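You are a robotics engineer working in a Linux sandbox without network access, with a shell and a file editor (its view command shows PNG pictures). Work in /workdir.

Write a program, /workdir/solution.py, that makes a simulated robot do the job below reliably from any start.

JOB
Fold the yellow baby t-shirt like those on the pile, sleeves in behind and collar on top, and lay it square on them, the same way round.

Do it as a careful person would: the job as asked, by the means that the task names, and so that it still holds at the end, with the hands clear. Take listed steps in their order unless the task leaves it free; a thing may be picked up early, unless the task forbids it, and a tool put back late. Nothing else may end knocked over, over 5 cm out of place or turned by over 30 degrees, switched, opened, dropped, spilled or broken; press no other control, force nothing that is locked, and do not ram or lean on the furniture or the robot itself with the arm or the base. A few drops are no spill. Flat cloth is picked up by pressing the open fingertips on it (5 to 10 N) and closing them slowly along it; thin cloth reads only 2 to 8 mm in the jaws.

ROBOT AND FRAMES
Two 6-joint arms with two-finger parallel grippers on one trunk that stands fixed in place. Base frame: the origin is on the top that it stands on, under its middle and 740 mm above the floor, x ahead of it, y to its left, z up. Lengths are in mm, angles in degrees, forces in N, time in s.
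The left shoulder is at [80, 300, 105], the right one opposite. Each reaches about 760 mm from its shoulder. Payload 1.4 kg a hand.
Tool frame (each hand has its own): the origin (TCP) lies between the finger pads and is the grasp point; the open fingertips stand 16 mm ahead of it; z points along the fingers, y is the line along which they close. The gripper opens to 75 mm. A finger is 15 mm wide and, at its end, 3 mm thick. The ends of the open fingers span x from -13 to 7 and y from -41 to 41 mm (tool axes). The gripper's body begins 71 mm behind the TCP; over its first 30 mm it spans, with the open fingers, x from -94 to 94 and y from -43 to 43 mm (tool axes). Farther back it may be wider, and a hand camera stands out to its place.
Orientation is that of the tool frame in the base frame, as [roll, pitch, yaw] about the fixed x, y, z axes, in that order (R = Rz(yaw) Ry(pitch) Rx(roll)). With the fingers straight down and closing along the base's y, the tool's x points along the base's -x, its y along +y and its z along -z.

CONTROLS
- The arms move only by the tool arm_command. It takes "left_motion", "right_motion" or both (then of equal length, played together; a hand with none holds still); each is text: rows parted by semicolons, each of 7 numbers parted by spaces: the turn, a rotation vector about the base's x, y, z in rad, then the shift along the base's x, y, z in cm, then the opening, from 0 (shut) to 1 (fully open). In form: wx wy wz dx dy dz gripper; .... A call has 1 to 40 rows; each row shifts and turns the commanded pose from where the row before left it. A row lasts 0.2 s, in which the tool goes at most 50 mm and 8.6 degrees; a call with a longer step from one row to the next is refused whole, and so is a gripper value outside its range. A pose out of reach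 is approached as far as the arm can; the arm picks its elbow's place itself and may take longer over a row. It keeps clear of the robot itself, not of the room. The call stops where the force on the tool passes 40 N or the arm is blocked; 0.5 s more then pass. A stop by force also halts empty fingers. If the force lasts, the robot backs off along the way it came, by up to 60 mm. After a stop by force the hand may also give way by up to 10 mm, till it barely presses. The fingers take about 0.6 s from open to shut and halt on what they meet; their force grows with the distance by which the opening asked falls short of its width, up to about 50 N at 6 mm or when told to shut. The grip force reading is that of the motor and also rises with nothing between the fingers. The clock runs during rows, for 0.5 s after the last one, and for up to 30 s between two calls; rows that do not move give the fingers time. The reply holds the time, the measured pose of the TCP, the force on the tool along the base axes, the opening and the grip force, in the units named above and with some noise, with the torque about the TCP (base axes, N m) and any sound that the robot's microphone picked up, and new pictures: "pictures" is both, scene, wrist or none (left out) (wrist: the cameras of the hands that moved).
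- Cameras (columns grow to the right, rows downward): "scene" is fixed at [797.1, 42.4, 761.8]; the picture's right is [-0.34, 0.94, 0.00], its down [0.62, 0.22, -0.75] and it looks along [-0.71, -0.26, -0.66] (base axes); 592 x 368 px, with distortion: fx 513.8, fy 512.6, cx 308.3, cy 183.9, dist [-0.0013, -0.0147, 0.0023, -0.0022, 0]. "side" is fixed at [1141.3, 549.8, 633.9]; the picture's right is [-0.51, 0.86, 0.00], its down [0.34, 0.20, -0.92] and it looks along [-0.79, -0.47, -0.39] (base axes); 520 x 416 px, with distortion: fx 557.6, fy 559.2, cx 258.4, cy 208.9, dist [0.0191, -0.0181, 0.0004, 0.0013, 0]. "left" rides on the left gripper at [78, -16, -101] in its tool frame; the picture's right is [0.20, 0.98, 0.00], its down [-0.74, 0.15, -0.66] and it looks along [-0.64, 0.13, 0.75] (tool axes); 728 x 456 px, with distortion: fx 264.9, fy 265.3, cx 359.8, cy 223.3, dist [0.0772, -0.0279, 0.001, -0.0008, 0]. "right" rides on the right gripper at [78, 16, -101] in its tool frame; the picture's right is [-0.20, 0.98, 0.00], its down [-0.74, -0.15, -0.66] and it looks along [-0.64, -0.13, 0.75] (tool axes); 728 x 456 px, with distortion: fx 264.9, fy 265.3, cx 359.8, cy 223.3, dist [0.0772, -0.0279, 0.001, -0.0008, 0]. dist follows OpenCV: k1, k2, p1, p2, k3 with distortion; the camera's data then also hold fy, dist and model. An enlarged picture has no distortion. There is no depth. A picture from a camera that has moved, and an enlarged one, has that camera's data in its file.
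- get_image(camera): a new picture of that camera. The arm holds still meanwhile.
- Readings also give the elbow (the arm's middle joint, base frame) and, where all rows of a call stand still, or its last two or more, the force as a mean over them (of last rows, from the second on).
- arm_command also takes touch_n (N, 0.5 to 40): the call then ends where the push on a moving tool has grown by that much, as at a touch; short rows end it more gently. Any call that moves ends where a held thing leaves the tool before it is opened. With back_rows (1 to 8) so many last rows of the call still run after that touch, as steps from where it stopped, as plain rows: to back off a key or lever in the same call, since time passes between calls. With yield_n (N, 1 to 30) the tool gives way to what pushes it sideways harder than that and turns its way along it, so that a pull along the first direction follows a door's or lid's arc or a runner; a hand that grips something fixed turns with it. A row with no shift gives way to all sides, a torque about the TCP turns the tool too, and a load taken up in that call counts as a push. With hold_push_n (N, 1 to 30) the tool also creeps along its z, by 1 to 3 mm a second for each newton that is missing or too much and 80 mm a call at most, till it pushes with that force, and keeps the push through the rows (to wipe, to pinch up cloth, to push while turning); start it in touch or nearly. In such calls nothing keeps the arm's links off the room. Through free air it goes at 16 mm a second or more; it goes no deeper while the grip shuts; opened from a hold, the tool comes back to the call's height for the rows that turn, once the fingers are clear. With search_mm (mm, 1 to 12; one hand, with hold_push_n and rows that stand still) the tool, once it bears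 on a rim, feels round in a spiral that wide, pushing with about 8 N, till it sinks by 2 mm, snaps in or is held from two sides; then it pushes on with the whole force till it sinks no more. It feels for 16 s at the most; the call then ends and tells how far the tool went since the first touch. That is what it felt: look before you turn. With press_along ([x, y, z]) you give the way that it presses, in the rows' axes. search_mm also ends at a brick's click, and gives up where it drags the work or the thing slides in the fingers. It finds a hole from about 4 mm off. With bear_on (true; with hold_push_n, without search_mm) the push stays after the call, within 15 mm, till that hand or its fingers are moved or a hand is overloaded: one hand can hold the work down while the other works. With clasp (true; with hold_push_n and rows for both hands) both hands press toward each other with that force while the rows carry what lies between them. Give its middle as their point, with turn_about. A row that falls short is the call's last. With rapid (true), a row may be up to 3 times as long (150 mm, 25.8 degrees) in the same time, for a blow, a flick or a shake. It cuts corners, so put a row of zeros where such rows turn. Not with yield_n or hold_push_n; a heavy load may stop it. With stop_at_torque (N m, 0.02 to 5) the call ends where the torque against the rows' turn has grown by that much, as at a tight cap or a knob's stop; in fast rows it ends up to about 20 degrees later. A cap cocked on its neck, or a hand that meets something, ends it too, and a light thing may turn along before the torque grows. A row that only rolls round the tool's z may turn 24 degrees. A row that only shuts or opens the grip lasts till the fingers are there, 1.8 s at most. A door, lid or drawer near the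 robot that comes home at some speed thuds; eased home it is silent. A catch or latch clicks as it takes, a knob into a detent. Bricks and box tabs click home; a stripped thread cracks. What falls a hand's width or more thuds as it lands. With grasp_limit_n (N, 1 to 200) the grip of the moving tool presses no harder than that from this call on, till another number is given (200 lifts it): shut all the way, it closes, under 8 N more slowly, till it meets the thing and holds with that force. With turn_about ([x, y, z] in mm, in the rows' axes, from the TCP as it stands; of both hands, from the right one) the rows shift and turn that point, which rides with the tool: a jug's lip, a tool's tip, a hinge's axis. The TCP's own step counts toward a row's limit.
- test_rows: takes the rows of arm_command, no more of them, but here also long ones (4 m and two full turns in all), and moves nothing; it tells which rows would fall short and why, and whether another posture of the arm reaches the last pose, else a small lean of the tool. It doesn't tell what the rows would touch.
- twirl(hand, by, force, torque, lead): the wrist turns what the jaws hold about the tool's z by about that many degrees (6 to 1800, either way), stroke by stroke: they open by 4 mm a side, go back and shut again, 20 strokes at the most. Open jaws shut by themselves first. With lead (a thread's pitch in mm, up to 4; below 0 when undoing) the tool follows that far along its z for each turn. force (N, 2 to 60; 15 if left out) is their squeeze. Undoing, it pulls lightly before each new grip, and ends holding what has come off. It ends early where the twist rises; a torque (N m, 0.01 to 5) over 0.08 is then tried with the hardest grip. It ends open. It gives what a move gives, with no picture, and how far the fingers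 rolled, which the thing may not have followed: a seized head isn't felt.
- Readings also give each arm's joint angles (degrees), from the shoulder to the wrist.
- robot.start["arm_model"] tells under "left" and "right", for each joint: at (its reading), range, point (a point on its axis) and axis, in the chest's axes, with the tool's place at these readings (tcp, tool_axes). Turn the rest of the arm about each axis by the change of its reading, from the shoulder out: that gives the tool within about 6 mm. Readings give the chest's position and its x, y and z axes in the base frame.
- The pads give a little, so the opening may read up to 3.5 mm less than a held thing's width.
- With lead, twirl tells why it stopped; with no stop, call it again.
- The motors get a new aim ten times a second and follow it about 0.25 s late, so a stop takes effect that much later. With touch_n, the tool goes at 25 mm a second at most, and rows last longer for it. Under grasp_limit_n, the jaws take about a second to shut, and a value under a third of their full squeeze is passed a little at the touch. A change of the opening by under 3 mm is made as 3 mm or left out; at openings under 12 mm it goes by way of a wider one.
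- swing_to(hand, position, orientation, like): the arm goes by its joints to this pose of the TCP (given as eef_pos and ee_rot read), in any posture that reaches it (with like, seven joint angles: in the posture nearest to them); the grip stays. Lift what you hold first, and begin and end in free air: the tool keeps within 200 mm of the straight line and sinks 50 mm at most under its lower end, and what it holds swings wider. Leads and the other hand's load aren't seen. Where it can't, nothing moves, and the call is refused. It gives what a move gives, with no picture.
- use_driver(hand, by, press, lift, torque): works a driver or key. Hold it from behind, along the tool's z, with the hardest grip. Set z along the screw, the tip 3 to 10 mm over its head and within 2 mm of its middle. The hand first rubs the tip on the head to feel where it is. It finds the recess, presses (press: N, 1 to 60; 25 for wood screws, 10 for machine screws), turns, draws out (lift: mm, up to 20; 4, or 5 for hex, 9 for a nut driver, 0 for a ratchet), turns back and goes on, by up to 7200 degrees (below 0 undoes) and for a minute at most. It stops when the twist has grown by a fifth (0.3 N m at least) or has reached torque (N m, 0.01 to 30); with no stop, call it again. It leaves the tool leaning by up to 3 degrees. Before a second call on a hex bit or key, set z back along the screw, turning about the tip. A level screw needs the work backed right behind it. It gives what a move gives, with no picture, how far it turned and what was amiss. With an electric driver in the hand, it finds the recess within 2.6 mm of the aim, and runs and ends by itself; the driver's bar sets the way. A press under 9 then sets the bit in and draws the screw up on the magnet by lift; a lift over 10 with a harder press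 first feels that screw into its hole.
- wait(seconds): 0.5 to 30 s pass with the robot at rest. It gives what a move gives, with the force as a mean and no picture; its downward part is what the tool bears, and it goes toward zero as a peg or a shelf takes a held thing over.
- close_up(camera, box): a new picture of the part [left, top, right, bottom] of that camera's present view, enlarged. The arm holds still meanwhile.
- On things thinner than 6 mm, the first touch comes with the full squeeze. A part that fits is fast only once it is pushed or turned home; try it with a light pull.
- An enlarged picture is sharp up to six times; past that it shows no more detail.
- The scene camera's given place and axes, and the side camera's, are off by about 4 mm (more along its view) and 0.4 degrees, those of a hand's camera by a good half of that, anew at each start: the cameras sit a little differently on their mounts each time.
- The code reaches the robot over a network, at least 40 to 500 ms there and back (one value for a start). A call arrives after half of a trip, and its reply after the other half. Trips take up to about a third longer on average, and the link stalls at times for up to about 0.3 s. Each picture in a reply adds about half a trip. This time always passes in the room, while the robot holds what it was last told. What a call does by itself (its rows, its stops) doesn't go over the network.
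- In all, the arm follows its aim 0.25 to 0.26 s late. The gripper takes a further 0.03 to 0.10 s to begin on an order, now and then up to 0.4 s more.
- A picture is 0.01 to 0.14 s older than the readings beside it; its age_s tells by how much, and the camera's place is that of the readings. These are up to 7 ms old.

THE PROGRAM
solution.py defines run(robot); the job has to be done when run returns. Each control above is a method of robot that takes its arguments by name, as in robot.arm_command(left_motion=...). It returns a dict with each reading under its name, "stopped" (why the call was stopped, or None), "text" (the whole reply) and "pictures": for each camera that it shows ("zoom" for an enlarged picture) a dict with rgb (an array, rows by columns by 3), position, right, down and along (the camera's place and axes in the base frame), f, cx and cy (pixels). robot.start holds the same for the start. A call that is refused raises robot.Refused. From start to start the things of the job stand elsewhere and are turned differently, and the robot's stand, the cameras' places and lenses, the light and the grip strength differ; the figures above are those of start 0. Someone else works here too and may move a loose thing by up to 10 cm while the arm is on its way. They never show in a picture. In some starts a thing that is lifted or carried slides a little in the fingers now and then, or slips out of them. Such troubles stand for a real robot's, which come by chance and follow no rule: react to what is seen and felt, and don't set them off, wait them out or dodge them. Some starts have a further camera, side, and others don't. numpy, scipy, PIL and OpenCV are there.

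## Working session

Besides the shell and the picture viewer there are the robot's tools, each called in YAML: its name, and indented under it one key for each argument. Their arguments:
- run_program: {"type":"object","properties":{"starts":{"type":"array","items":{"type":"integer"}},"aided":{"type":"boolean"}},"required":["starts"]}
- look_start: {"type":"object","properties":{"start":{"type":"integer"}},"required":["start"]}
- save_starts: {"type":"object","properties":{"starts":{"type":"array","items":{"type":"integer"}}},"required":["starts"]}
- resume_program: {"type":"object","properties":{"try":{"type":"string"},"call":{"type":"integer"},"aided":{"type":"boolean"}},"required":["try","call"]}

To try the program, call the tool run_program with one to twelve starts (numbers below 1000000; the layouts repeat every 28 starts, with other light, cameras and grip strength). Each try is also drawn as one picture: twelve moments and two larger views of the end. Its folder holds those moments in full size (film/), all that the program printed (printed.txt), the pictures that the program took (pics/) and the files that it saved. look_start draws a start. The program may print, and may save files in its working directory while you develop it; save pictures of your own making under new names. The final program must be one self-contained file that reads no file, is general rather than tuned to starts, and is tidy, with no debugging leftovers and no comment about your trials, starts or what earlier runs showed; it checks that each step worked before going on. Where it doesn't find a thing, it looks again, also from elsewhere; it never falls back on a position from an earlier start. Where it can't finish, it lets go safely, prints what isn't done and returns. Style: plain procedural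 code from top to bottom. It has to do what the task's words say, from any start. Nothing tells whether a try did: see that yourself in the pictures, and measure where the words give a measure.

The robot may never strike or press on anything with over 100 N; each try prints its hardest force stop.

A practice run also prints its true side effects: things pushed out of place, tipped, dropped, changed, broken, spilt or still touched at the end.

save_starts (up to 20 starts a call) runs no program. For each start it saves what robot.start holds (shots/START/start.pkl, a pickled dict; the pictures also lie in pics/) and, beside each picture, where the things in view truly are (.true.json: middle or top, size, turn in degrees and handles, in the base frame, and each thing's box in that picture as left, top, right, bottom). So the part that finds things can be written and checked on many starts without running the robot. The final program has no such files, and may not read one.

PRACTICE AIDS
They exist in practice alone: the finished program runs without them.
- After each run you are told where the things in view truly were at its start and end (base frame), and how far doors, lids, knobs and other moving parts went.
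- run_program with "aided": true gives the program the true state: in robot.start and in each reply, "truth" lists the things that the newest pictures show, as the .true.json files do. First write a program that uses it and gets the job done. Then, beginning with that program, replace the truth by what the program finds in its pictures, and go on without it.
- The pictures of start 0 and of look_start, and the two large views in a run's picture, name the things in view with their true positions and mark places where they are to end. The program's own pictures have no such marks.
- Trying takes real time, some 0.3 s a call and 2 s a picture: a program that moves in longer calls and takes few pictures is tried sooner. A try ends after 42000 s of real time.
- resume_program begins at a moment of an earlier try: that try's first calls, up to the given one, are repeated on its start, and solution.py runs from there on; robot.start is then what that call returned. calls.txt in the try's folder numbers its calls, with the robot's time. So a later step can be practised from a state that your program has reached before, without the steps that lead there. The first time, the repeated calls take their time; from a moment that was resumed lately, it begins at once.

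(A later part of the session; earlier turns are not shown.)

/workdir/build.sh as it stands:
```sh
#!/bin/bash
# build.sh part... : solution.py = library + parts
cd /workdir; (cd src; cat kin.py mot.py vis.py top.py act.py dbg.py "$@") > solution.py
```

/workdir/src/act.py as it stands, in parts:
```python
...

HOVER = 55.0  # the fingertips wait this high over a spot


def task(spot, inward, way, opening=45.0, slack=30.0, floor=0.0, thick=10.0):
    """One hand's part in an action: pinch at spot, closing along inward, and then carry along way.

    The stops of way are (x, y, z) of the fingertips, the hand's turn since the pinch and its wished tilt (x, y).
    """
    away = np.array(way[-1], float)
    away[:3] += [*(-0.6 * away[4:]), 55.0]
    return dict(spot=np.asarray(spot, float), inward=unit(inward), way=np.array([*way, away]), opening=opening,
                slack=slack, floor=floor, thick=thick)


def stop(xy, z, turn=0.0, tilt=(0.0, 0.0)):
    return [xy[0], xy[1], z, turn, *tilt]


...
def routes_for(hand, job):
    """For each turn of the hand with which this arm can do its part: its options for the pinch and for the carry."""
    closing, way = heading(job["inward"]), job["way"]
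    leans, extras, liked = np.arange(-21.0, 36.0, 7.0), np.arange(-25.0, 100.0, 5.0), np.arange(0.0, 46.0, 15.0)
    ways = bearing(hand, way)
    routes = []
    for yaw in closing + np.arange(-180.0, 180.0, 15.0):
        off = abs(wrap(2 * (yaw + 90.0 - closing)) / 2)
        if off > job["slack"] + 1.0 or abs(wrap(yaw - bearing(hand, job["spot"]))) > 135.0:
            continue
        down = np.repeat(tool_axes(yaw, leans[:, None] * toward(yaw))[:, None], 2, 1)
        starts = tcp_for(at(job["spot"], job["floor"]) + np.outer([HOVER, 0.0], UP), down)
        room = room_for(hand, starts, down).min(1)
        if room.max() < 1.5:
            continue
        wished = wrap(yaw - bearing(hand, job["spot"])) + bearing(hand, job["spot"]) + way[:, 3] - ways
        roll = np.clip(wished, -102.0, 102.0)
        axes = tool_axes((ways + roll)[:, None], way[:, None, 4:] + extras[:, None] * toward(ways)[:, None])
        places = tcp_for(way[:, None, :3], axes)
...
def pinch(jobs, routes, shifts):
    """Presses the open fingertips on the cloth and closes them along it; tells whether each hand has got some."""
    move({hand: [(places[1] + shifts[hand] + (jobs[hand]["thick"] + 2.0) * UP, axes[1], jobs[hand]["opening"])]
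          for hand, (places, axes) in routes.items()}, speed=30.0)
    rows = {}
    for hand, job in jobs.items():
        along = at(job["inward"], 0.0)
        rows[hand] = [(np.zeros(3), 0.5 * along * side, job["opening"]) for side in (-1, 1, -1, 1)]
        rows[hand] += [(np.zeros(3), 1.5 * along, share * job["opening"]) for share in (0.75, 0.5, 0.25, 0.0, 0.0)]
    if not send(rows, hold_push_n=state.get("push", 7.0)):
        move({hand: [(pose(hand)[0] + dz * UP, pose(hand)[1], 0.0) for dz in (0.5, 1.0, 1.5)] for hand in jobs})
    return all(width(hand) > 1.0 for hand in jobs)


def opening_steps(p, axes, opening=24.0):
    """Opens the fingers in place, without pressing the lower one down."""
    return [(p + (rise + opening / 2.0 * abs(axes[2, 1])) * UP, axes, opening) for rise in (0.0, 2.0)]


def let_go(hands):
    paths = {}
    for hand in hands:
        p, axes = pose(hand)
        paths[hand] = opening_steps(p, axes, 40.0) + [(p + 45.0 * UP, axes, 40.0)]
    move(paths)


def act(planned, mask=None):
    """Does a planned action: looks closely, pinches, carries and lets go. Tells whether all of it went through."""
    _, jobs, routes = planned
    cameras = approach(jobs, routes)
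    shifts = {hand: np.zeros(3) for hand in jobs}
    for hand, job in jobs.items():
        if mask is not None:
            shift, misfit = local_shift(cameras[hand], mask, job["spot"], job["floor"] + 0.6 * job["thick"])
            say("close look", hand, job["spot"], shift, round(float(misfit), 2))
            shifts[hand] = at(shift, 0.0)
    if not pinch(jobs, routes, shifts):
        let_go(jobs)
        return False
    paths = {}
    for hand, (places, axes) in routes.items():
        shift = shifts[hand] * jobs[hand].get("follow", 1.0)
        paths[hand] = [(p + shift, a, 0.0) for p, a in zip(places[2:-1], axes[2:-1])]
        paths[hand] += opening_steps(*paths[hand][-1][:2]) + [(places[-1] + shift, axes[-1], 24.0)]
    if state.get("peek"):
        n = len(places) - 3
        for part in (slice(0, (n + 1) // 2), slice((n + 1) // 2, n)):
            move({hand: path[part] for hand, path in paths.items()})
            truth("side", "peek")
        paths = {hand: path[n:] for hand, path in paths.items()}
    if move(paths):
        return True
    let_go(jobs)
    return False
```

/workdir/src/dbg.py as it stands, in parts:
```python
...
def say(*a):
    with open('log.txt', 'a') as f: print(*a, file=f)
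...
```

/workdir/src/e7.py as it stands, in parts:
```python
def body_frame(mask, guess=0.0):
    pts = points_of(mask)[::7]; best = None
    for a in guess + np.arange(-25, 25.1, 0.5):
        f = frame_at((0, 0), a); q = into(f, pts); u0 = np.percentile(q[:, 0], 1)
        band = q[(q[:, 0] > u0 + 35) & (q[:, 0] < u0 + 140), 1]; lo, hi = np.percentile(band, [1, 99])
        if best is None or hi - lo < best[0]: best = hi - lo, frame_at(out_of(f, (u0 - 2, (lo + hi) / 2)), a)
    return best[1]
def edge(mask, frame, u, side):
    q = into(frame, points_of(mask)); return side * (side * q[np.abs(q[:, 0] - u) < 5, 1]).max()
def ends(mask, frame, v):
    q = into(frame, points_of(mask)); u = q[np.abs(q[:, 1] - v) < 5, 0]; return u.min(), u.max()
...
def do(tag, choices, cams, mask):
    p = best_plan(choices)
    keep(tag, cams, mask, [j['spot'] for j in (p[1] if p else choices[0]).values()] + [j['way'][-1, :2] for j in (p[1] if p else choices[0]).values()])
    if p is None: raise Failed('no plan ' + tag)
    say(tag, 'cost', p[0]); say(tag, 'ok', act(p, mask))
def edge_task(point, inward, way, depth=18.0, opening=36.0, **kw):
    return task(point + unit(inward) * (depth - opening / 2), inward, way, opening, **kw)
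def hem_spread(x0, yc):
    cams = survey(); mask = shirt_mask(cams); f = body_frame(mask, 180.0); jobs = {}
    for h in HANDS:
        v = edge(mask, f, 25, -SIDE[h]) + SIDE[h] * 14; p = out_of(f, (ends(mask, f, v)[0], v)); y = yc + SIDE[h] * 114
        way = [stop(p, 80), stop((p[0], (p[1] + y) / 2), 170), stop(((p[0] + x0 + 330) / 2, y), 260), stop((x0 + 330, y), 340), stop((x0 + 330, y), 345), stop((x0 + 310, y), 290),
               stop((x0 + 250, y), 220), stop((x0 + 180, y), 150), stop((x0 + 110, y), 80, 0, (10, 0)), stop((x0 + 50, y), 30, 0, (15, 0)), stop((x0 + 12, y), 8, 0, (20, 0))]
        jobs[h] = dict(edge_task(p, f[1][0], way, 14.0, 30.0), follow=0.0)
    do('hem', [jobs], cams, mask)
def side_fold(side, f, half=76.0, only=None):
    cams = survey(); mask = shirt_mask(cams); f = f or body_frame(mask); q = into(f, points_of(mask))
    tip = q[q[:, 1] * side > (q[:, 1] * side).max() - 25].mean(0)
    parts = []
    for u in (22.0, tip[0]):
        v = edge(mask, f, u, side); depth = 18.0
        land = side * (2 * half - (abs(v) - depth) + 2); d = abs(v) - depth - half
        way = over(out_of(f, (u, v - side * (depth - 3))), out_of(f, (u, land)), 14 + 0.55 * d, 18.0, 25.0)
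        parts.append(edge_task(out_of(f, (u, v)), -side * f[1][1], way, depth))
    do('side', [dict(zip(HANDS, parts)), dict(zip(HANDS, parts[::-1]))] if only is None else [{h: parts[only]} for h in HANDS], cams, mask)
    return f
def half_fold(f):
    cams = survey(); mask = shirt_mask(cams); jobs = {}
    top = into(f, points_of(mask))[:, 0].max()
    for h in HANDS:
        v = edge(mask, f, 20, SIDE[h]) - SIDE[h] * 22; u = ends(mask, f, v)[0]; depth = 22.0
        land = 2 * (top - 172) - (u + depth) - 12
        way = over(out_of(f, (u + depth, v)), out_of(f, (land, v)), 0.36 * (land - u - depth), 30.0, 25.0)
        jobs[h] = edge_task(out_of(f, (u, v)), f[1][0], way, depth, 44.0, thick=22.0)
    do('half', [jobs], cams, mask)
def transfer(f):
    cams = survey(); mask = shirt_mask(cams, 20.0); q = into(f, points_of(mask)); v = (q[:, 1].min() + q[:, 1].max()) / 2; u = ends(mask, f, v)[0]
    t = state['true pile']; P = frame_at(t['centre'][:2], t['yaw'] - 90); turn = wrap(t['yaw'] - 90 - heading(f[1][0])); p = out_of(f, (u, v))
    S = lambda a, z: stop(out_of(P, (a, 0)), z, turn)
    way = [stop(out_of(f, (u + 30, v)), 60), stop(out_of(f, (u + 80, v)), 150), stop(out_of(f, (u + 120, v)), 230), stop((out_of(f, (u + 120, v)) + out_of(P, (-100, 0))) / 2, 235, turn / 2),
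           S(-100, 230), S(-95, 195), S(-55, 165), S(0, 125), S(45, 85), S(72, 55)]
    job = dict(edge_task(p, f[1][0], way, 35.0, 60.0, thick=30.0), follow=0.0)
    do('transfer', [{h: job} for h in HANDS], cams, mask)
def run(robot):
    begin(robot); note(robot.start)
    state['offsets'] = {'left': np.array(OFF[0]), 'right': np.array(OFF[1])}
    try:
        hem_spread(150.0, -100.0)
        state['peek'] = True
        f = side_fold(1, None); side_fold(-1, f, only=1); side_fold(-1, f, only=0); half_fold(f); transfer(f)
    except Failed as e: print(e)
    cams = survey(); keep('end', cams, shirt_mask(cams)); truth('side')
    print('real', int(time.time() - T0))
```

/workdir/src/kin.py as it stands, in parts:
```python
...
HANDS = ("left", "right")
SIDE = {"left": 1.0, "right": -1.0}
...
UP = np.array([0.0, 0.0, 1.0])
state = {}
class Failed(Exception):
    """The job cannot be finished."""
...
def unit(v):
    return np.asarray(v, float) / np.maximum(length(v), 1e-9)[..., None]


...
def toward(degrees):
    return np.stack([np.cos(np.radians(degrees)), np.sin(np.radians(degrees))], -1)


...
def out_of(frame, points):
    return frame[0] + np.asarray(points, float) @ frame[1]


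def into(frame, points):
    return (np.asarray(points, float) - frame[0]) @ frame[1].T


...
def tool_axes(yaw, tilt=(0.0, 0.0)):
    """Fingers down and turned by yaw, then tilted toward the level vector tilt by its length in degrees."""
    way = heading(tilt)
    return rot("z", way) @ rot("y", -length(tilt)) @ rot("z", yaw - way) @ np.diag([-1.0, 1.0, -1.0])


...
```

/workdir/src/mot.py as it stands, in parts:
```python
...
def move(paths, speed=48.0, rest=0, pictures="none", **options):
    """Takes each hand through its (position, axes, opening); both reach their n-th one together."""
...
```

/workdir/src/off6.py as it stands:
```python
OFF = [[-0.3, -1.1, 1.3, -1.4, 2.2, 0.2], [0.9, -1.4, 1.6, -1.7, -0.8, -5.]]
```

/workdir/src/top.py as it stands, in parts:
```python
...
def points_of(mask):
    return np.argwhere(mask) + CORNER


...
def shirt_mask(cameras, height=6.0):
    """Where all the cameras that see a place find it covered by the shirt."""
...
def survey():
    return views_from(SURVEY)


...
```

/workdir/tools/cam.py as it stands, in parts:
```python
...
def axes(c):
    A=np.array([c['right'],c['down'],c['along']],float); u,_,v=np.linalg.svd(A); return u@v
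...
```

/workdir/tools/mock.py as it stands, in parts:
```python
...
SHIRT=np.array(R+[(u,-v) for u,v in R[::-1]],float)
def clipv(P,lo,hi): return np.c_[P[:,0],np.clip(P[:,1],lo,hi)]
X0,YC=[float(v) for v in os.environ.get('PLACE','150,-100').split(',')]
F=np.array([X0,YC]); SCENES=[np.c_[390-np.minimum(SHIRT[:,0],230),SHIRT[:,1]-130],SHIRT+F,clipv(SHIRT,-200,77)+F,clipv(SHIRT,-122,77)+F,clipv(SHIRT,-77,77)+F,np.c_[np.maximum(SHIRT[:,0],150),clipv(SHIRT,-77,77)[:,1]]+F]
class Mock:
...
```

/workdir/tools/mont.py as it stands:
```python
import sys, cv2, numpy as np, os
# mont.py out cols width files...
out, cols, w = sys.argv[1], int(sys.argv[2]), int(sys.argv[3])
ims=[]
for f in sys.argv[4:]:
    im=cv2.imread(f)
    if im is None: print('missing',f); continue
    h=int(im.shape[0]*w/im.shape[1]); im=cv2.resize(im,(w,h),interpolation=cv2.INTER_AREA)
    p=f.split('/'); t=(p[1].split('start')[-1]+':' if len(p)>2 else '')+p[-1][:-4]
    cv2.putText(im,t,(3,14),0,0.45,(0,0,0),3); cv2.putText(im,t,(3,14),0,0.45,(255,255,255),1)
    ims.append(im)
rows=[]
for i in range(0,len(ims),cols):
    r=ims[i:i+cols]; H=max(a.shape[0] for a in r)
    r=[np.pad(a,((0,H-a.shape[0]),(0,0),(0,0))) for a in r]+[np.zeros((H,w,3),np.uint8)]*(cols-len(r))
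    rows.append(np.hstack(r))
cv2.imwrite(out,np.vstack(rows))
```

```bash
cd /workdir; python3 - <<'EOF'
s=open('src/act.py').read()
s=s.replace('''    away = np.array(way[-1], float)
    away[:3] += [*(-0.6 * away[4:]), 55.0]
    return dict(spot=np.asarray(spot, float), inward=unit(inward), way=np.array([*way, away]), opening=opening,''','''    away = np.array([way[-1], way[-1]], float)
    away[:, :3] += np.c_[-np.outer([1.0, 1.2], away[0, 4:]), [8.0, 55.0]]
    return dict(spot=np.asarray(spot, float), inward=unit(inward), way=np.array([*way, *away]), opening=opening,''')
s=s.replace('''zip(places[2:-1], axes[2:-1])]
        paths[hand] += opening_steps(*paths[hand][-1][:2]) + [(places[-1] + shift, axes[-1], 24.0)]''','''zip(places[2:-2], axes[2:-2])]
        paths[hand] += opening_steps(*paths[hand][-1][:2]) + [(p + shift, a, 24.0) for p, a in zip(places[-2:], axes[-2:])]''')
s=s.replace('n = len(places) - 3','n = len(places) - 4')
s=s.replace("hold_push_n=state.get(\"push\", 7.0)):","hold_push_n=state.get(\"push\", 7.0), pictures='wrist'):")
s=s.replace('''            move({hand: path[part] for hand, path in paths.items()})
''','''            move({hand: path[part] for hand, path in paths.items()}, pictures='wrist')
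''')
s=s.replace('''    if move(paths):
        return True''','''    if move(paths, pictures='wrist'):
        return True''')
open('src/act.py','w').write(s)
s=open('src/e7.py').read()
s=s.replace("f[1][0], way, 14.0, 30.0)","f[1][0], way, 22.0, 44.0)").replace("depth = 18.0","depth = 22.0").replace("-side * f[1][1], way, depth))","-side * f[1][1], way, depth, 44.0))")
s=s.replace("        hem_spread(150.0, -100.0)\n        state['peek'] = True\n","        state['peek'] = True\n        hem_spread(160.0, -100.0)\n")
s=s.replace("say(tag, 'cost', p[0]); say(tag, 'ok', act(p, mask))","say(tag, 'cost', p[0]); ok = act(p, mask); say(tag, 'ok', ok)\n    if not ok: raise Failed('slip ' + tag)")
open('src/e7.py','w').write(s)
EOF
./build.sh off6.py e7.py; python3 tools/mock.py 6
```

```text
real 2
mock 6 t 110 held 50 calls 49
```

resume_program:
  try: "008_start6"
  call: 37
  aided: true

```text
start 6: the program ran to its end; ended at 178 s after 48 calls; force stops 0; side effects: none; picture: runs/012_start6/film.png
truly, at the start (base frame, mm): baby t-shirt middle [324.0, -192.0, 28.0], its own corners (two of the hem, then the upper outer ends) [[347.0, -171.0, 1.0], [314.0, -150.0, 1.0], [268.0, -218.0, 1.0], [384.0, -113.0, 24.0]], the middle of its top edge [387.0, -243.0, 8.0], 25% lying open; folded baby t-shirt middle [275.0, 166.0, 30.0], turned 95.0 degrees; folded baby t-shirt middle [279.0, 164.0, 10.0], turned 92.0 degrees
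truly, at the end (base frame, mm): baby t-shirt middle [344.0, -90.0, 9.0], its own corners (two of the hem, then the upper outer ends) [[173.0, -36.0, 4.0], [185.0, -194.0, 14.0], [449.0, -92.0, 17.0], [440.0, -60.0, 26.0]], the middle of its top edge [493.0, -84.0, 2.0], 61% lying open
slip half
real 774
```

```bash
cd /workdir; ls runs/012_start6/pics | grep png | tr '\n' ' '; cut -c1-260 runs/012_start6/log.txt; python3 tools/mont.py view/a.png 3 600 runs/012_start6/top0*.png
```

```text
050_left.png 050_right.png 051_left.png 051_right.png 054_left.png 054_right.png 057_left.png 057_right.png 058_left.png 058_right.png 060_side.png 061_left.png 061_right.png 062_side.png 063_left.png 063_right.png 065_left.png 065_right.png 068_left.png 068_right.png 070_left.png 070_right.png 071_left.png 071_right.png 073_side.png 074_left.png 074_right.png 075_side.png 076_left.png 076_right.png 077_left.png 077_right.png 080_right.png 082_right.png 084_right.png 085_side.png 086_right.png 087_side.png 088_right.png 089_left.png 089_right.png 092_right.png 094_right.png 096_right.png 097_side.png 098_right.png 099_side.png 100_right.png 101_left.png 101_right.png 104_left.png 104_right.png 106_left.png 106_right.png 108_left.png 108_right.png 110_side.png   t84.6 real16 n2 l [303  25 492] F[-1  0 -1] w0.0 | r [ 337 -226  409] F[ 0  1 -2] w0.0 {'rapid': True}  
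KEPT 1 hem area 54279 {'top_z': 32.0, 'own_corners': [[384, -15, 10], [374, -267, 12], [208, -335, 15], [196, 47, 1]], 'lies_open': 0.65, 'neck': [252, -151, 6]}
hem cost 28.330229467530522
  t89.1 real25 n16 l [376 -38 113] F[0 0 0] w44.5 | r [ 368 -248  106] F[1 0 1] w44.2 {'rapid': True}  
  t90.5 real30 n3 l [377 -30  53] F[ 5 -5  2] w44.5 | r [ 374 -254   56] F[-1  1  2] w44.2   
close look left [379.2 -34.8] [16. -3.] 0.02
close look right [ 373.1 -252.2] [ 4. -4.] 0.01
  t91.9 real34 n2 l [396 -36  20] F[-2  2  1] w44.5 | r [ 373 -258   12] F[0 1 0] w44.2   
  t94.3 real72 n9 l [393 -42   7] F[ 3 -2  6] w1.9 | r [ 371 -259    0] F[2 2 8] w1.8 {'hold_push_n': 7.0}  
  t98.1 real130 n14 l [469  12 295] F[ 4 -3  3] w1.9 | r [ 473 -213  290] F[3 1 2] w1.4   
TRUTH peek {'centre': [486, -108, 114], 'top_z': 300.0, 'own_corners': [[469, 9, 290], [471, -225, 297], [502, -253, 7], [476, 41, 1]], 'lies_open': 0.18, 'neck': [497, -114, -36]}
  t102.1 real192 n13 l [170  18  12] F[ 1 -2  1] w1.9 | r [ 173 -212   10] F[ 1 -1  0] w1.4   
TRUTH peek {'centre': [343, -89, 6], 'top_z': 27.0, 'own_corners': [[169, 17, 17], [176, -212, 20], [447, -250, 21], [450, 46, 3]], 'lies_open': 0.89, 'neck': [496, -82, 2]}
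  t104.4 real228 n5 l [149   9  73] F[ 1 -1 -2] w23.8 | r [ 145 -212   61] F[ 0 -1  0] w24.5   
hem ok True
  t108.9 real238 n18 l [307  27 499] F[-2  0 -4] w0.0 | r [ 337 -231  413] F[-1  0 -2] w0.0 {'rapid': True}  
KEPT 2 side area 79126 {'top_z': 27.0, 'own_corners': [[163, 20, 13], [169, -215, 10], [447, -250, 21], [450, 46, 3]], 'lies_open': 0.9, 'neck': [496, -82, 2]}
side cost 11.642714035638415
  t115.0 real246 n23 l [400  69  63] F[-6  2 -1] w44.0 | r [190  34  64] F[-1 -3  0] w44.5 {'rapid': True}  
  t116.1 real250 n2 l [400  72  56] F[-1 -1  1] w44.0 | r [191  33  57] F[0 0 1] w44.5   
close look left [402.8  70. ] [3. 6.] 0.03
close look right [190.  33.] [-12.  -8.] 0.0
  t117.6 real256 n2 l [405  77  15] F[ 0 -1  0] w44.0 | r [178  22  11] F[0 1 0] w44.5   
  t120.1 real299 n9 l [404  70   3] F[-3  4  7] w2.7 | r [181  13   5] F[0 2 7] w2.9 {'hold_push_n': 7.0}  
  t122.0 real338 n5 l [403 -18  47] F[-1  0 -1] w2.7 | r [174 -21  29] F[1 2 0] w2.1   
TRUTH peek {'centre': [339, -95, 10], 'top_z': 64.0, 'own_corners': [[157, -6, 33], [167, -212, 8], [443, -249, 20], [435, -1, 55]], 'lies_open': 0.75, 'neck': [493, -78, 2]}
  t123.6 real369 n2 l [407 -56  27] F[-2  1  2] w2.7 | r [177 -33  19] F[0 2 0] w2.1   
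TRUTH peek {'centre': [341, -99, 8], 'top_z': 53.0, 'own_corners': [[161, -19, 25], [167, -212, 8], [443, -249, 20], [434, -48, 49]], 'lies_open': 0.74, 'neck': [493, -79, 2]}
  t125.8 real409 n4 l [410 -83  72] F[-1  1 -1] w23.7 | r [181 -54  80] F[ 0  0 -2] w24.2   
side ok True
  t131.1 real421 n22 l [309  22 505] F[-1  0 -3] w0.0 | r [ 338 -232  408] F[0 0 1] w0.0 {'rapid': True}  
KEPT 3 side area 64886 {'top_z': 31.0, 'own_corners': [[161, -25, 6], [167, -212, 8], [443, -249, 20], [439, -55, 26]], 'lies_open': 0.74, 'neck': [493, -79, 2]}
side cost 1.0810119532351987
  t134.1 real427 n9 l [334 319 278] F[1 1 2] w44.5 | r [ 418 -245   96] F[-2 -1  0] w44.2 {'rapid': True}  
  t135.2 real430 n2 r [ 421 -250   57] F[0 1 1] w44.2   
close look right [ 421.7 -249. ] [ 10. -13.] 0.02
  t136.4 real436 n2 r [ 427 -264   11] F[0 0 1] w44.2   
  t138.9 real474 n9 r [ 429 -255    4] F[-4 -1  7] w3.4 {'hold_push_n': 7.0}  
  t140.3 real495 n3 r [ 435 -152   54] F[-4 -2 -2] w3.2   
TRUTH peek {'centre': [343, -95, 10], 'top_z': 62.0, 'own_corners': [[164, -29, 5], [178, -217, 9], [453, -149, 59], [440, -60, 26]], 'lies_open': 0.65, 'neck': [493, -85, 2]}
  t141.8 real521 n2 r [ 434 -108   21] F[-2 -3 -1] w3.2   
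TRUTH peek {'centre': [344, -90, 9], 'top_z': 35.0, 'own_corners': [[164, -30, 5], [189, -211, 17], [451, -105, 23], [440, -60, 26]], 'lies_open': 0.61, 'neck': [493, -84, 2]}
  t143.7 real551 n4 r [432 -79  74] F[ 0 -1  0] w24.2   
side ok True
  t146.8 real561 n11 l [303  26 497] F[1 1 3] w0.0 | r [ 338 -231  412] F[0 1 2] w0.0 {'rapid': True}  
KEPT 4 side area 52253 {'top_z': 35.0, 'own_corners': [[164, -30, 5], [190, -217, 10], [451, -93, 17], [440, -60, 26]], 'lies_open': 0.62, 'neck': [493, -84, 2]}
side cost 0.201108896987941
  t149.6 real567 n9 l [337 322 285] F[1 0 3] w43.5 | r [ 183 -192  118] F[-1  0  1] w44.5 {'rapid': True}  
  t151.0 real571 n3 r [ 191 -200   54] F[0 0 2] w44.5   
close look right [ 190. -196.] [ -8. -15.] 0.01
  t152.2 real573 n2 r [ 181 -213   12] F[0 1 1] w44.5   
  t154.7 real600 n9 r [ 183 -207    1] F[ 0 -2  3] w2.2 {'hold_push_n': 7.0}  
  t156.1 real618 n3 r [ 184 -166   29] F[-1 -2 -1] w2.2   
TRUTH peek {'centre': [344, -90, 9], 'top_z': 38.0, 'own_corners': [[164, -30, 5], [190, -160, 29], [451, -93, 17], [440, -60, 26]], 'lies_open': 0.6, 'neck': [493, -84, 2]}
  t157.6 real640 n2 r [ 182 -164   20] F[ 0 -2  0] w2.2   
TRUTH peek {'centre': [344, -90, 9], 'top_z': 35.0, 'own_corners': [[164, -30, 5], [188, -156, 18], [450, -93, 17], [440, -60, 26]], 'lies_open': 0.59, 'neck': [493, -84, 2]}
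  t159.6 real672 n5 r [ 183 -135   73] F[ 1 -1 -2] w24.3   
side ok True
  t162.6 real678 n11 l [307  26 499] F[-1  1 -4] w0.0 | r [ 338 -227  411] F[-1  1 -3] w0.0 {'rapid': True}  
KEPT 5 half area 52034 {'top_z': 35.0, 'own_corners': [[164, -30, 5], [185, -192, 15], [450, -92, 17], [440, -60, 26]], 'lies_open': 0.61, 'neck': [493, -84, 2]}
half cost 32.232907949854514
  t166.4 real686 n13 l [161 -29 118] F[ 0 -1  1] w44.5 | r [ 185 -170  121] F[1 0 1] w44.5 {'rapid': True}  
  t167.8 real691 n3 l [167 -30  57] F[-1  0  1] w44.5 | r [ 186 -172   59] F[1 0 1] w44.5   
close look left [165. -30.] [-3.  8.] 0.01
close look right [ 187. -172.] [-9. -7.] 0.01
  t169.1 real694 n2 l [162 -20  27] F[-1 -1  1] w44.5 | r [ 175 -179   28] F[1 1 1] w44.5   
  t171.7 real729 n9 l [169 -25  13] F[-1  3  0] w0.0 | r [ 183 -175   19] F[-1  1  2] w0.0 {'hold_push_n': 7.0}  
  t173.3 real760 n3 l [172 -35  58] F[ 0  0 -1] w40.0 | r [ 193 -173   60] F[ 0 -1 -1] w40.0   
half ok False
  t177.6 real772 n18 l [302  33 499] F[-1  0 -2] w0.0 | r [ 332 -232  409] F[-1  2 -3] w0.0 {'rapid': True}  
KEPT 6 end area 51096 {'top_z': 35.0, 'own_corners': [[173, -36, 4], [185, -194, 14], [449, -92, 17], [440, -60, 26]], 'lies_open': 0.61, 'neck': [493, -84, 2]}
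TRUTH  {'centre': [344, -90, 9], 'top_z': 35.0, 'own_corners': [[173, -36, 4], [185, -194, 14], [449, -92, 17], [440, -60, 26]], 'lies_open': 0.61, 'neck': [493, -84, 2]}
```

View /workdir/view/a.png

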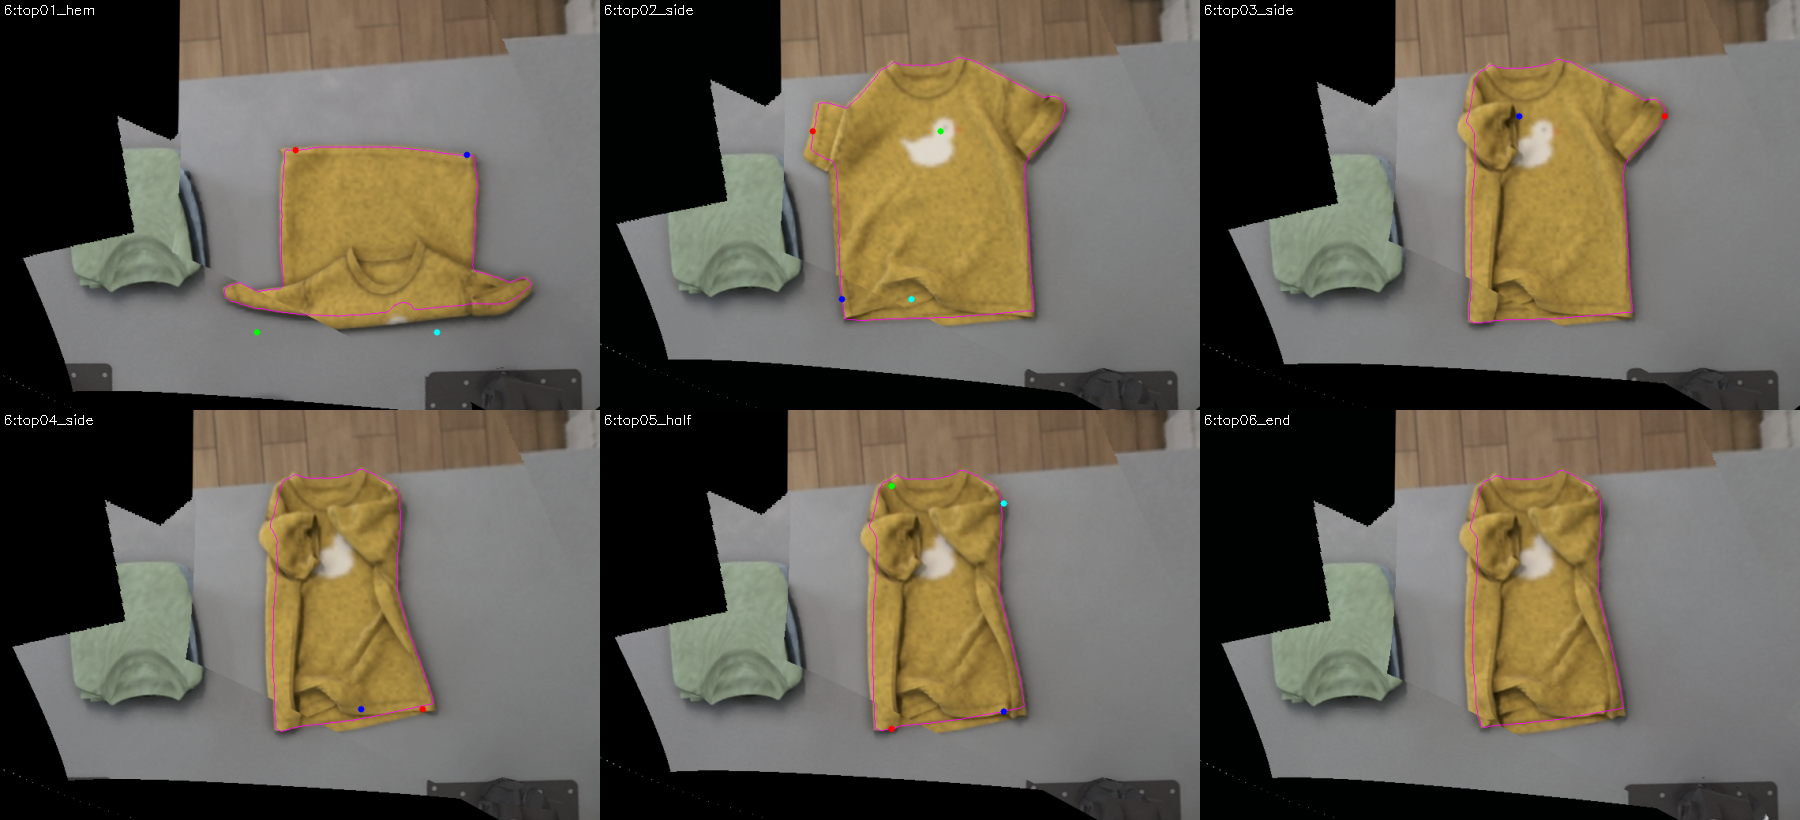

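```bash
cd /workdir; P=runs/012_start6/pics; python3 tools/mont.py view/a.png 4 480 $P/057_left.png $P/057_right.png $P/061_left.png $P/061_right.png $P/070_left.png $P/070_right.png $P/074_left.png $P/074_right.png $P/092_right.png $P/094_right.png $P/096_right.png $P/098_right.png $P/100_right.png $P/104_left.png $P/106_left.png $P/106_right.png; python3 tools/mont.py view/b.png 4 480 $P/*_side.png
```

```text
(no output)
```

View /workdir/view/a.png

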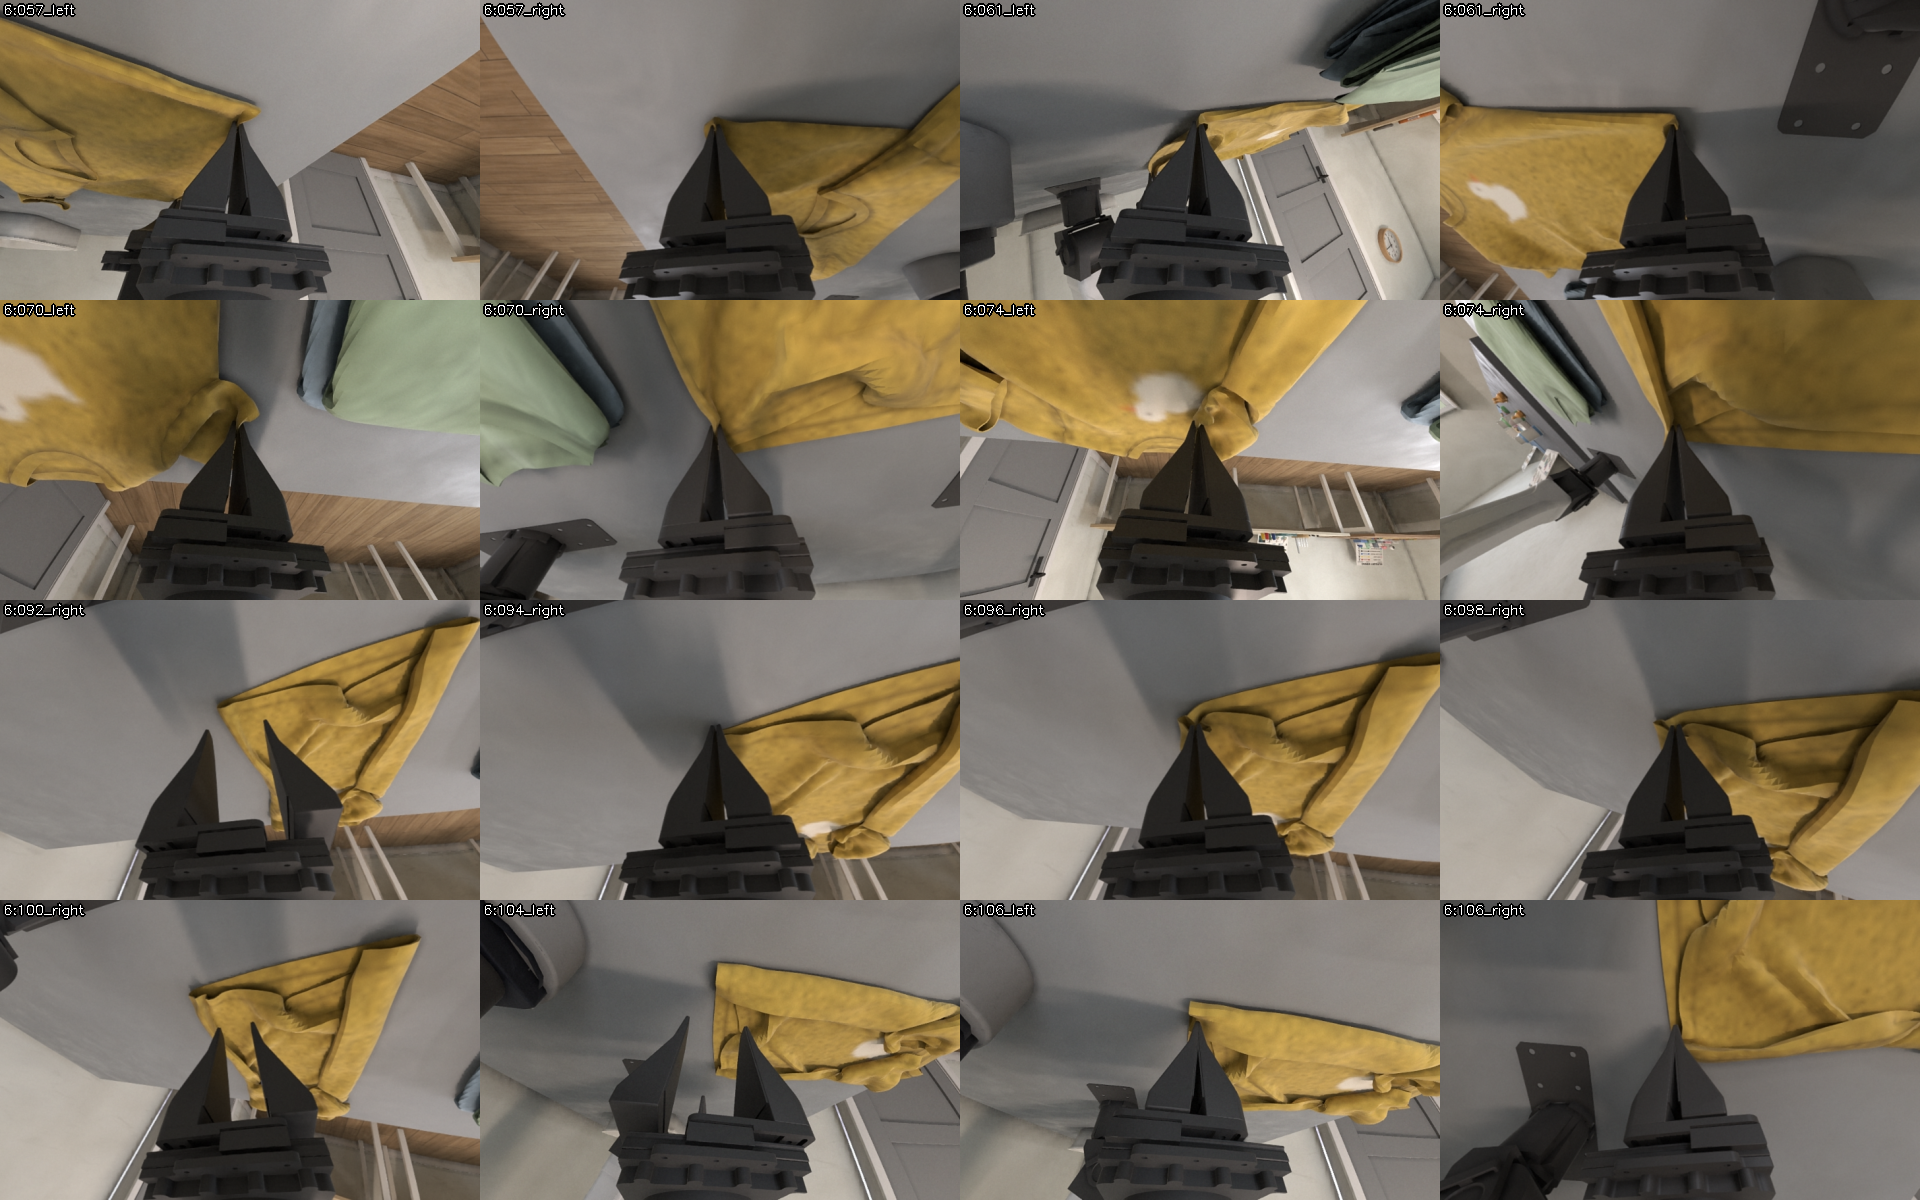

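View /workdir/view/b.png

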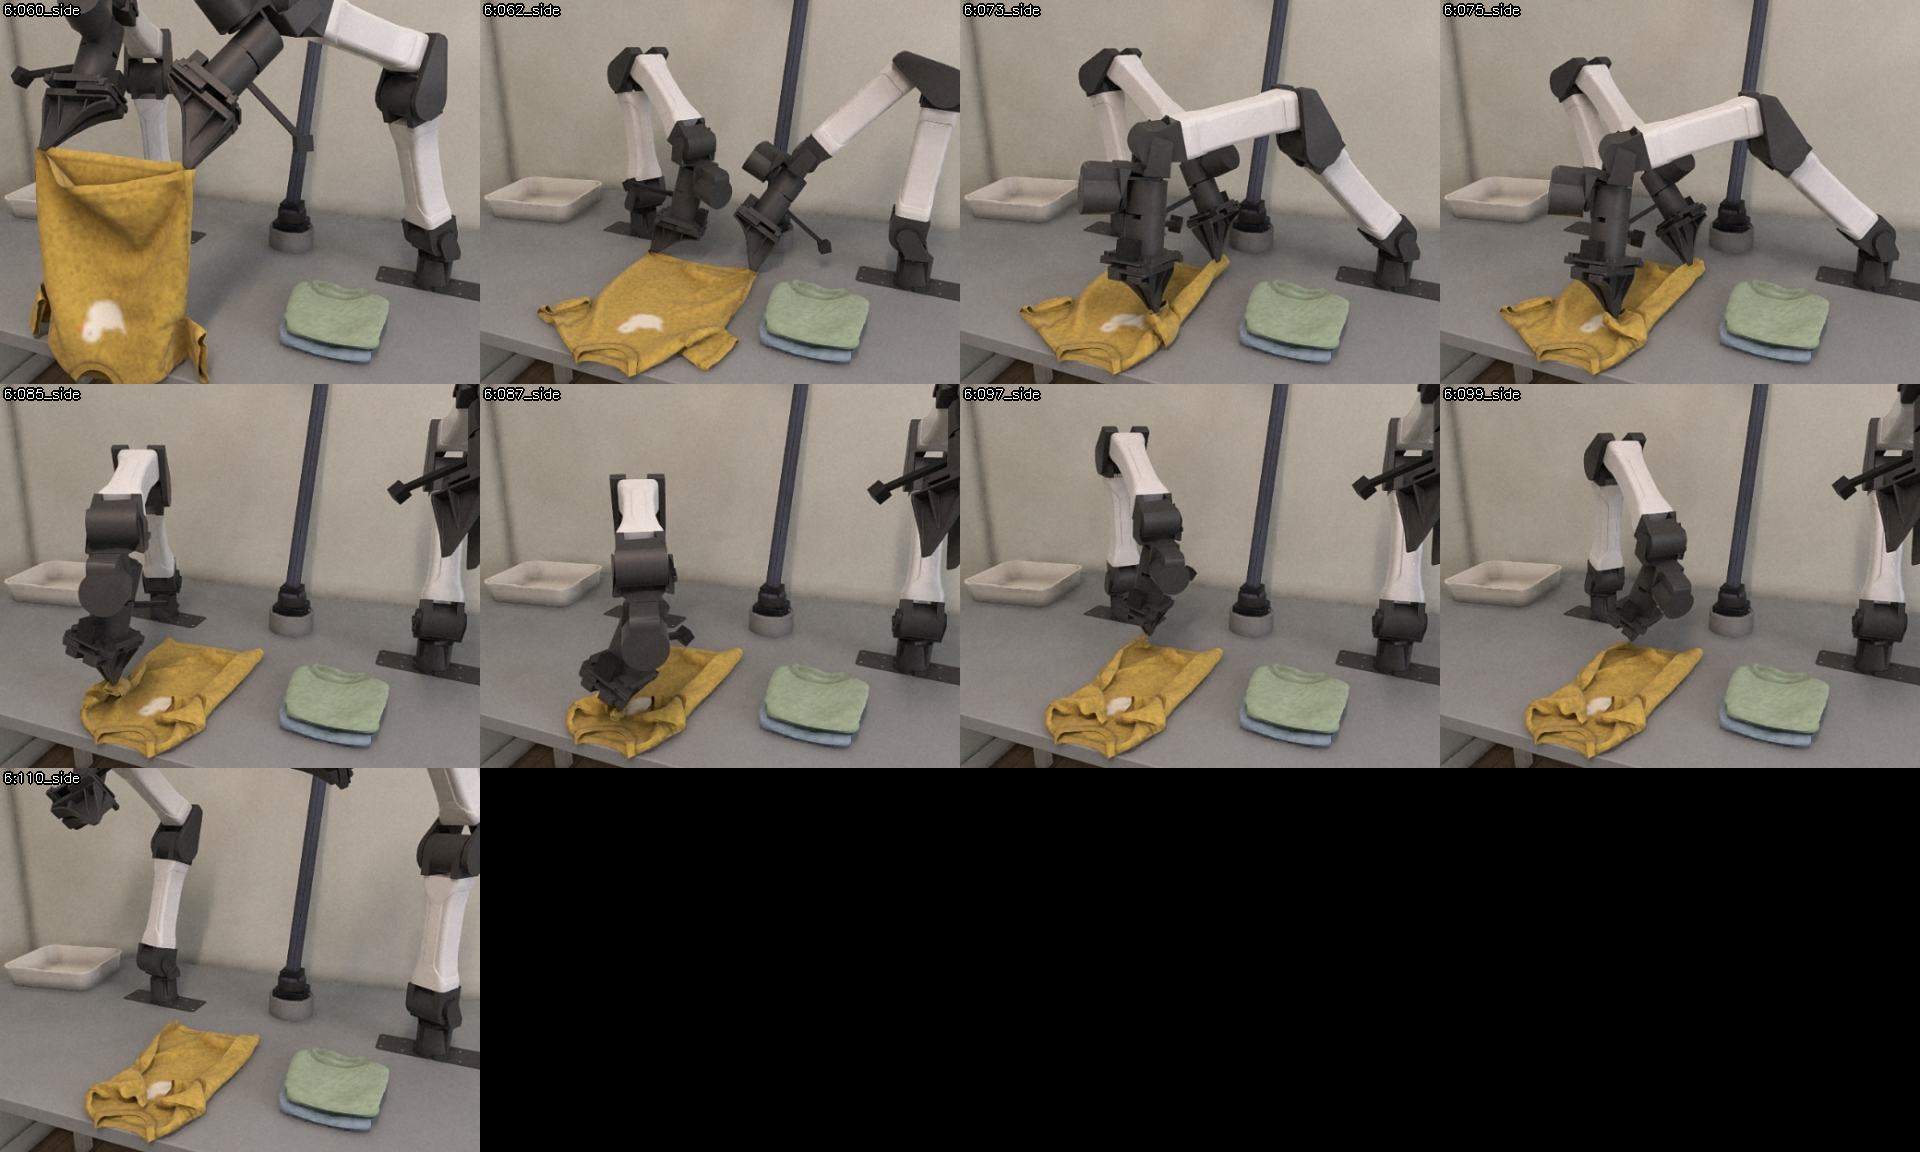

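```bash
cd /workdir
python3 - <<'EOF'
s=open('src/act.py').read()
s=s.replace("down = np.repeat(tool_axes(yaw, leans[:, None] * toward(yaw))[:, None], 2, 1)","down = np.repeat(tool_axes(yaw, leans[:, None] * toward(yaw) + SCOOP * job[\"inward\"])[:, None], 2, 1)")
s=s.replace("HOVER = 55.0  # the fingertips wait this high over a spot\n","HOVER = 55.0  # the fingertips wait this high over a spot\nSCOOP = 4.0  # this tilt sets the outer finger on the table while the inner one is on the cloth\n")
s=s.replace('(jobs[hand]["thick"] + 2.0) * UP','5.0 * UP')
s=s.replace("for side in (-1, 1, -1, 1)]","for side in (-1, 1, -1)]").replace("1.5 * along, share * job","0.08 * job[\"opening\"] * along, share * job")
s=s.replace("np.arange(-21.0, 36.0, 7.0)","np.arange(-21.0, 43.0, 7.0)")
open('src/act.py','w').write(s)
s=open('src/e7.py').read()
a=s.index('def side_fold'); b=s.index('def half_fold')
s=s[:a]+'''def tuck(side, f, sleeve):
    cams = survey(); mask = shirt_mask(cams); f = f or body_frame(mask); q = into(f, points_of(mask))
    u = q[q[:, 1] * side > (q[:, 1] * side).max() - 25].mean(0)[0] if sleeve else 20.0
    half = 68.0 + 12.0 * u / 300; v = abs(edge(mask, f, u, side)); depth = 22.0
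    held = (178.0 if sleeve else v) - depth; land = 2 * half - held + 11; w = side * f[1][1]
    S = lambda a, z, t: stop(out_of(f, (u, side * a)), z, 0, w * t)
    if sleeve: way = [S(held, 25, -10), S(held - 15, 65, 0), S(half, 85, 10), S(land + 10, 55, 25), S(land, 20, 35)]
    else: way = [S(held - 5, 40, 0), S(held - 35, 58, 15), S(land - 25, 48, 30), S(land - 10, 26, 35), S(land, 16, 35)]
    job = edge_task(out_of(f, (u, side * v)), -w, way, depth, 44.0)
    do('sleeve' if sleeve else 'corner', [{h: job} for h in HANDS], cams, mask)
    return f
'''+s[b:]
s=s.replace("f = side_fold(1, None); side_fold(-1, f, only=1); side_fold(-1, f, only=0); half_fold(f); transfer(f)","f = tuck(1, None, True); tuck(-1, f, True); tuck(1, f, False); tuck(-1, f, False); state['peek'] = True; half_fold(f); transfer(f)")
s=s.replace("        state['peek'] = True\n        hem_spread(160.0","        hem_spread(150.0")
s=s.replace("- SIDE[h] * 22; u = ends(mask, f, v)[0]; depth = 22.0","- SIDE[h] * 14; u = ends(mask, f, v - SIDE[h] * 6)[0]; depth = 26.0").replace("way, depth, 44.0, thick=22.0)","way, depth, 50.0, thick=18.0)")
open('src/e7.py','w').write(s)
s=open('tools/mock.py').read()
s=s.replace("SHIRT+F,clipv(SHIRT,-200,77)+F,clipv(SHIRT,-122,77)+F,clipv(SHIRT,-77,77)+F,","SHIRT+F,clipv(SHIRT,-200,122)+F,clipv(SHIRT,-122,122)+F,clipv(SHIRT,-122,70)+F,clipv(SHIRT,-70,70)+F,")
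open('tools/mock.py','w').write(s)
EOF
./build.sh off6.py e7.py; python3 tools/mock.py 6; grep cost /tmp/mock/log.txt
```

```text
real 2
mock 6 t 112 held 49 calls 47
hem cost 28.53777259030955
sleeve cost 2.928571428571429
sleeve cost 1.0714285714285714
corner cost 0.0
corner cost 4.739810127113621
half cost 53.66306902813837
transfer cost 2.610954668840729
```

resume_program:
  try: "008_start6"
  call: 37
  aided: true

```text
start 6: the program ran to its end; ended at 206 s after 52 calls; force stops 0; side effects: none; picture: runs/013_start6/film.png
truly, at the start (base frame, mm): baby t-shirt middle [324.0, -192.0, 28.0], its own corners (two of the hem, then the upper outer ends) [[347.0, -171.0, 1.0], [314.0, -150.0, 1.0], [268.0, -218.0, 1.0], [384.0, -113.0, 24.0]], the middle of its top edge [387.0, -243.0, 8.0], 25% lying open; folded baby t-shirt middle [275.0, 166.0, 30.0], turned 95.0 degrees; folded baby t-shirt middle [279.0, 164.0, 10.0], turned 92.0 degrees
truly, at the end (base frame, mm): baby t-shirt middle [304.0, 191.0, 54.0], its own corners (two of the hem, then the upper outer ends) [[276.0, 245.0, 34.0], [236.0, 158.0, 46.0], [171.0, 119.0, 28.0], [361.0, 269.0, 45.0]], the middle of its top edge [204.0, 229.0, 57.0], 32% lying open
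real 1434
```

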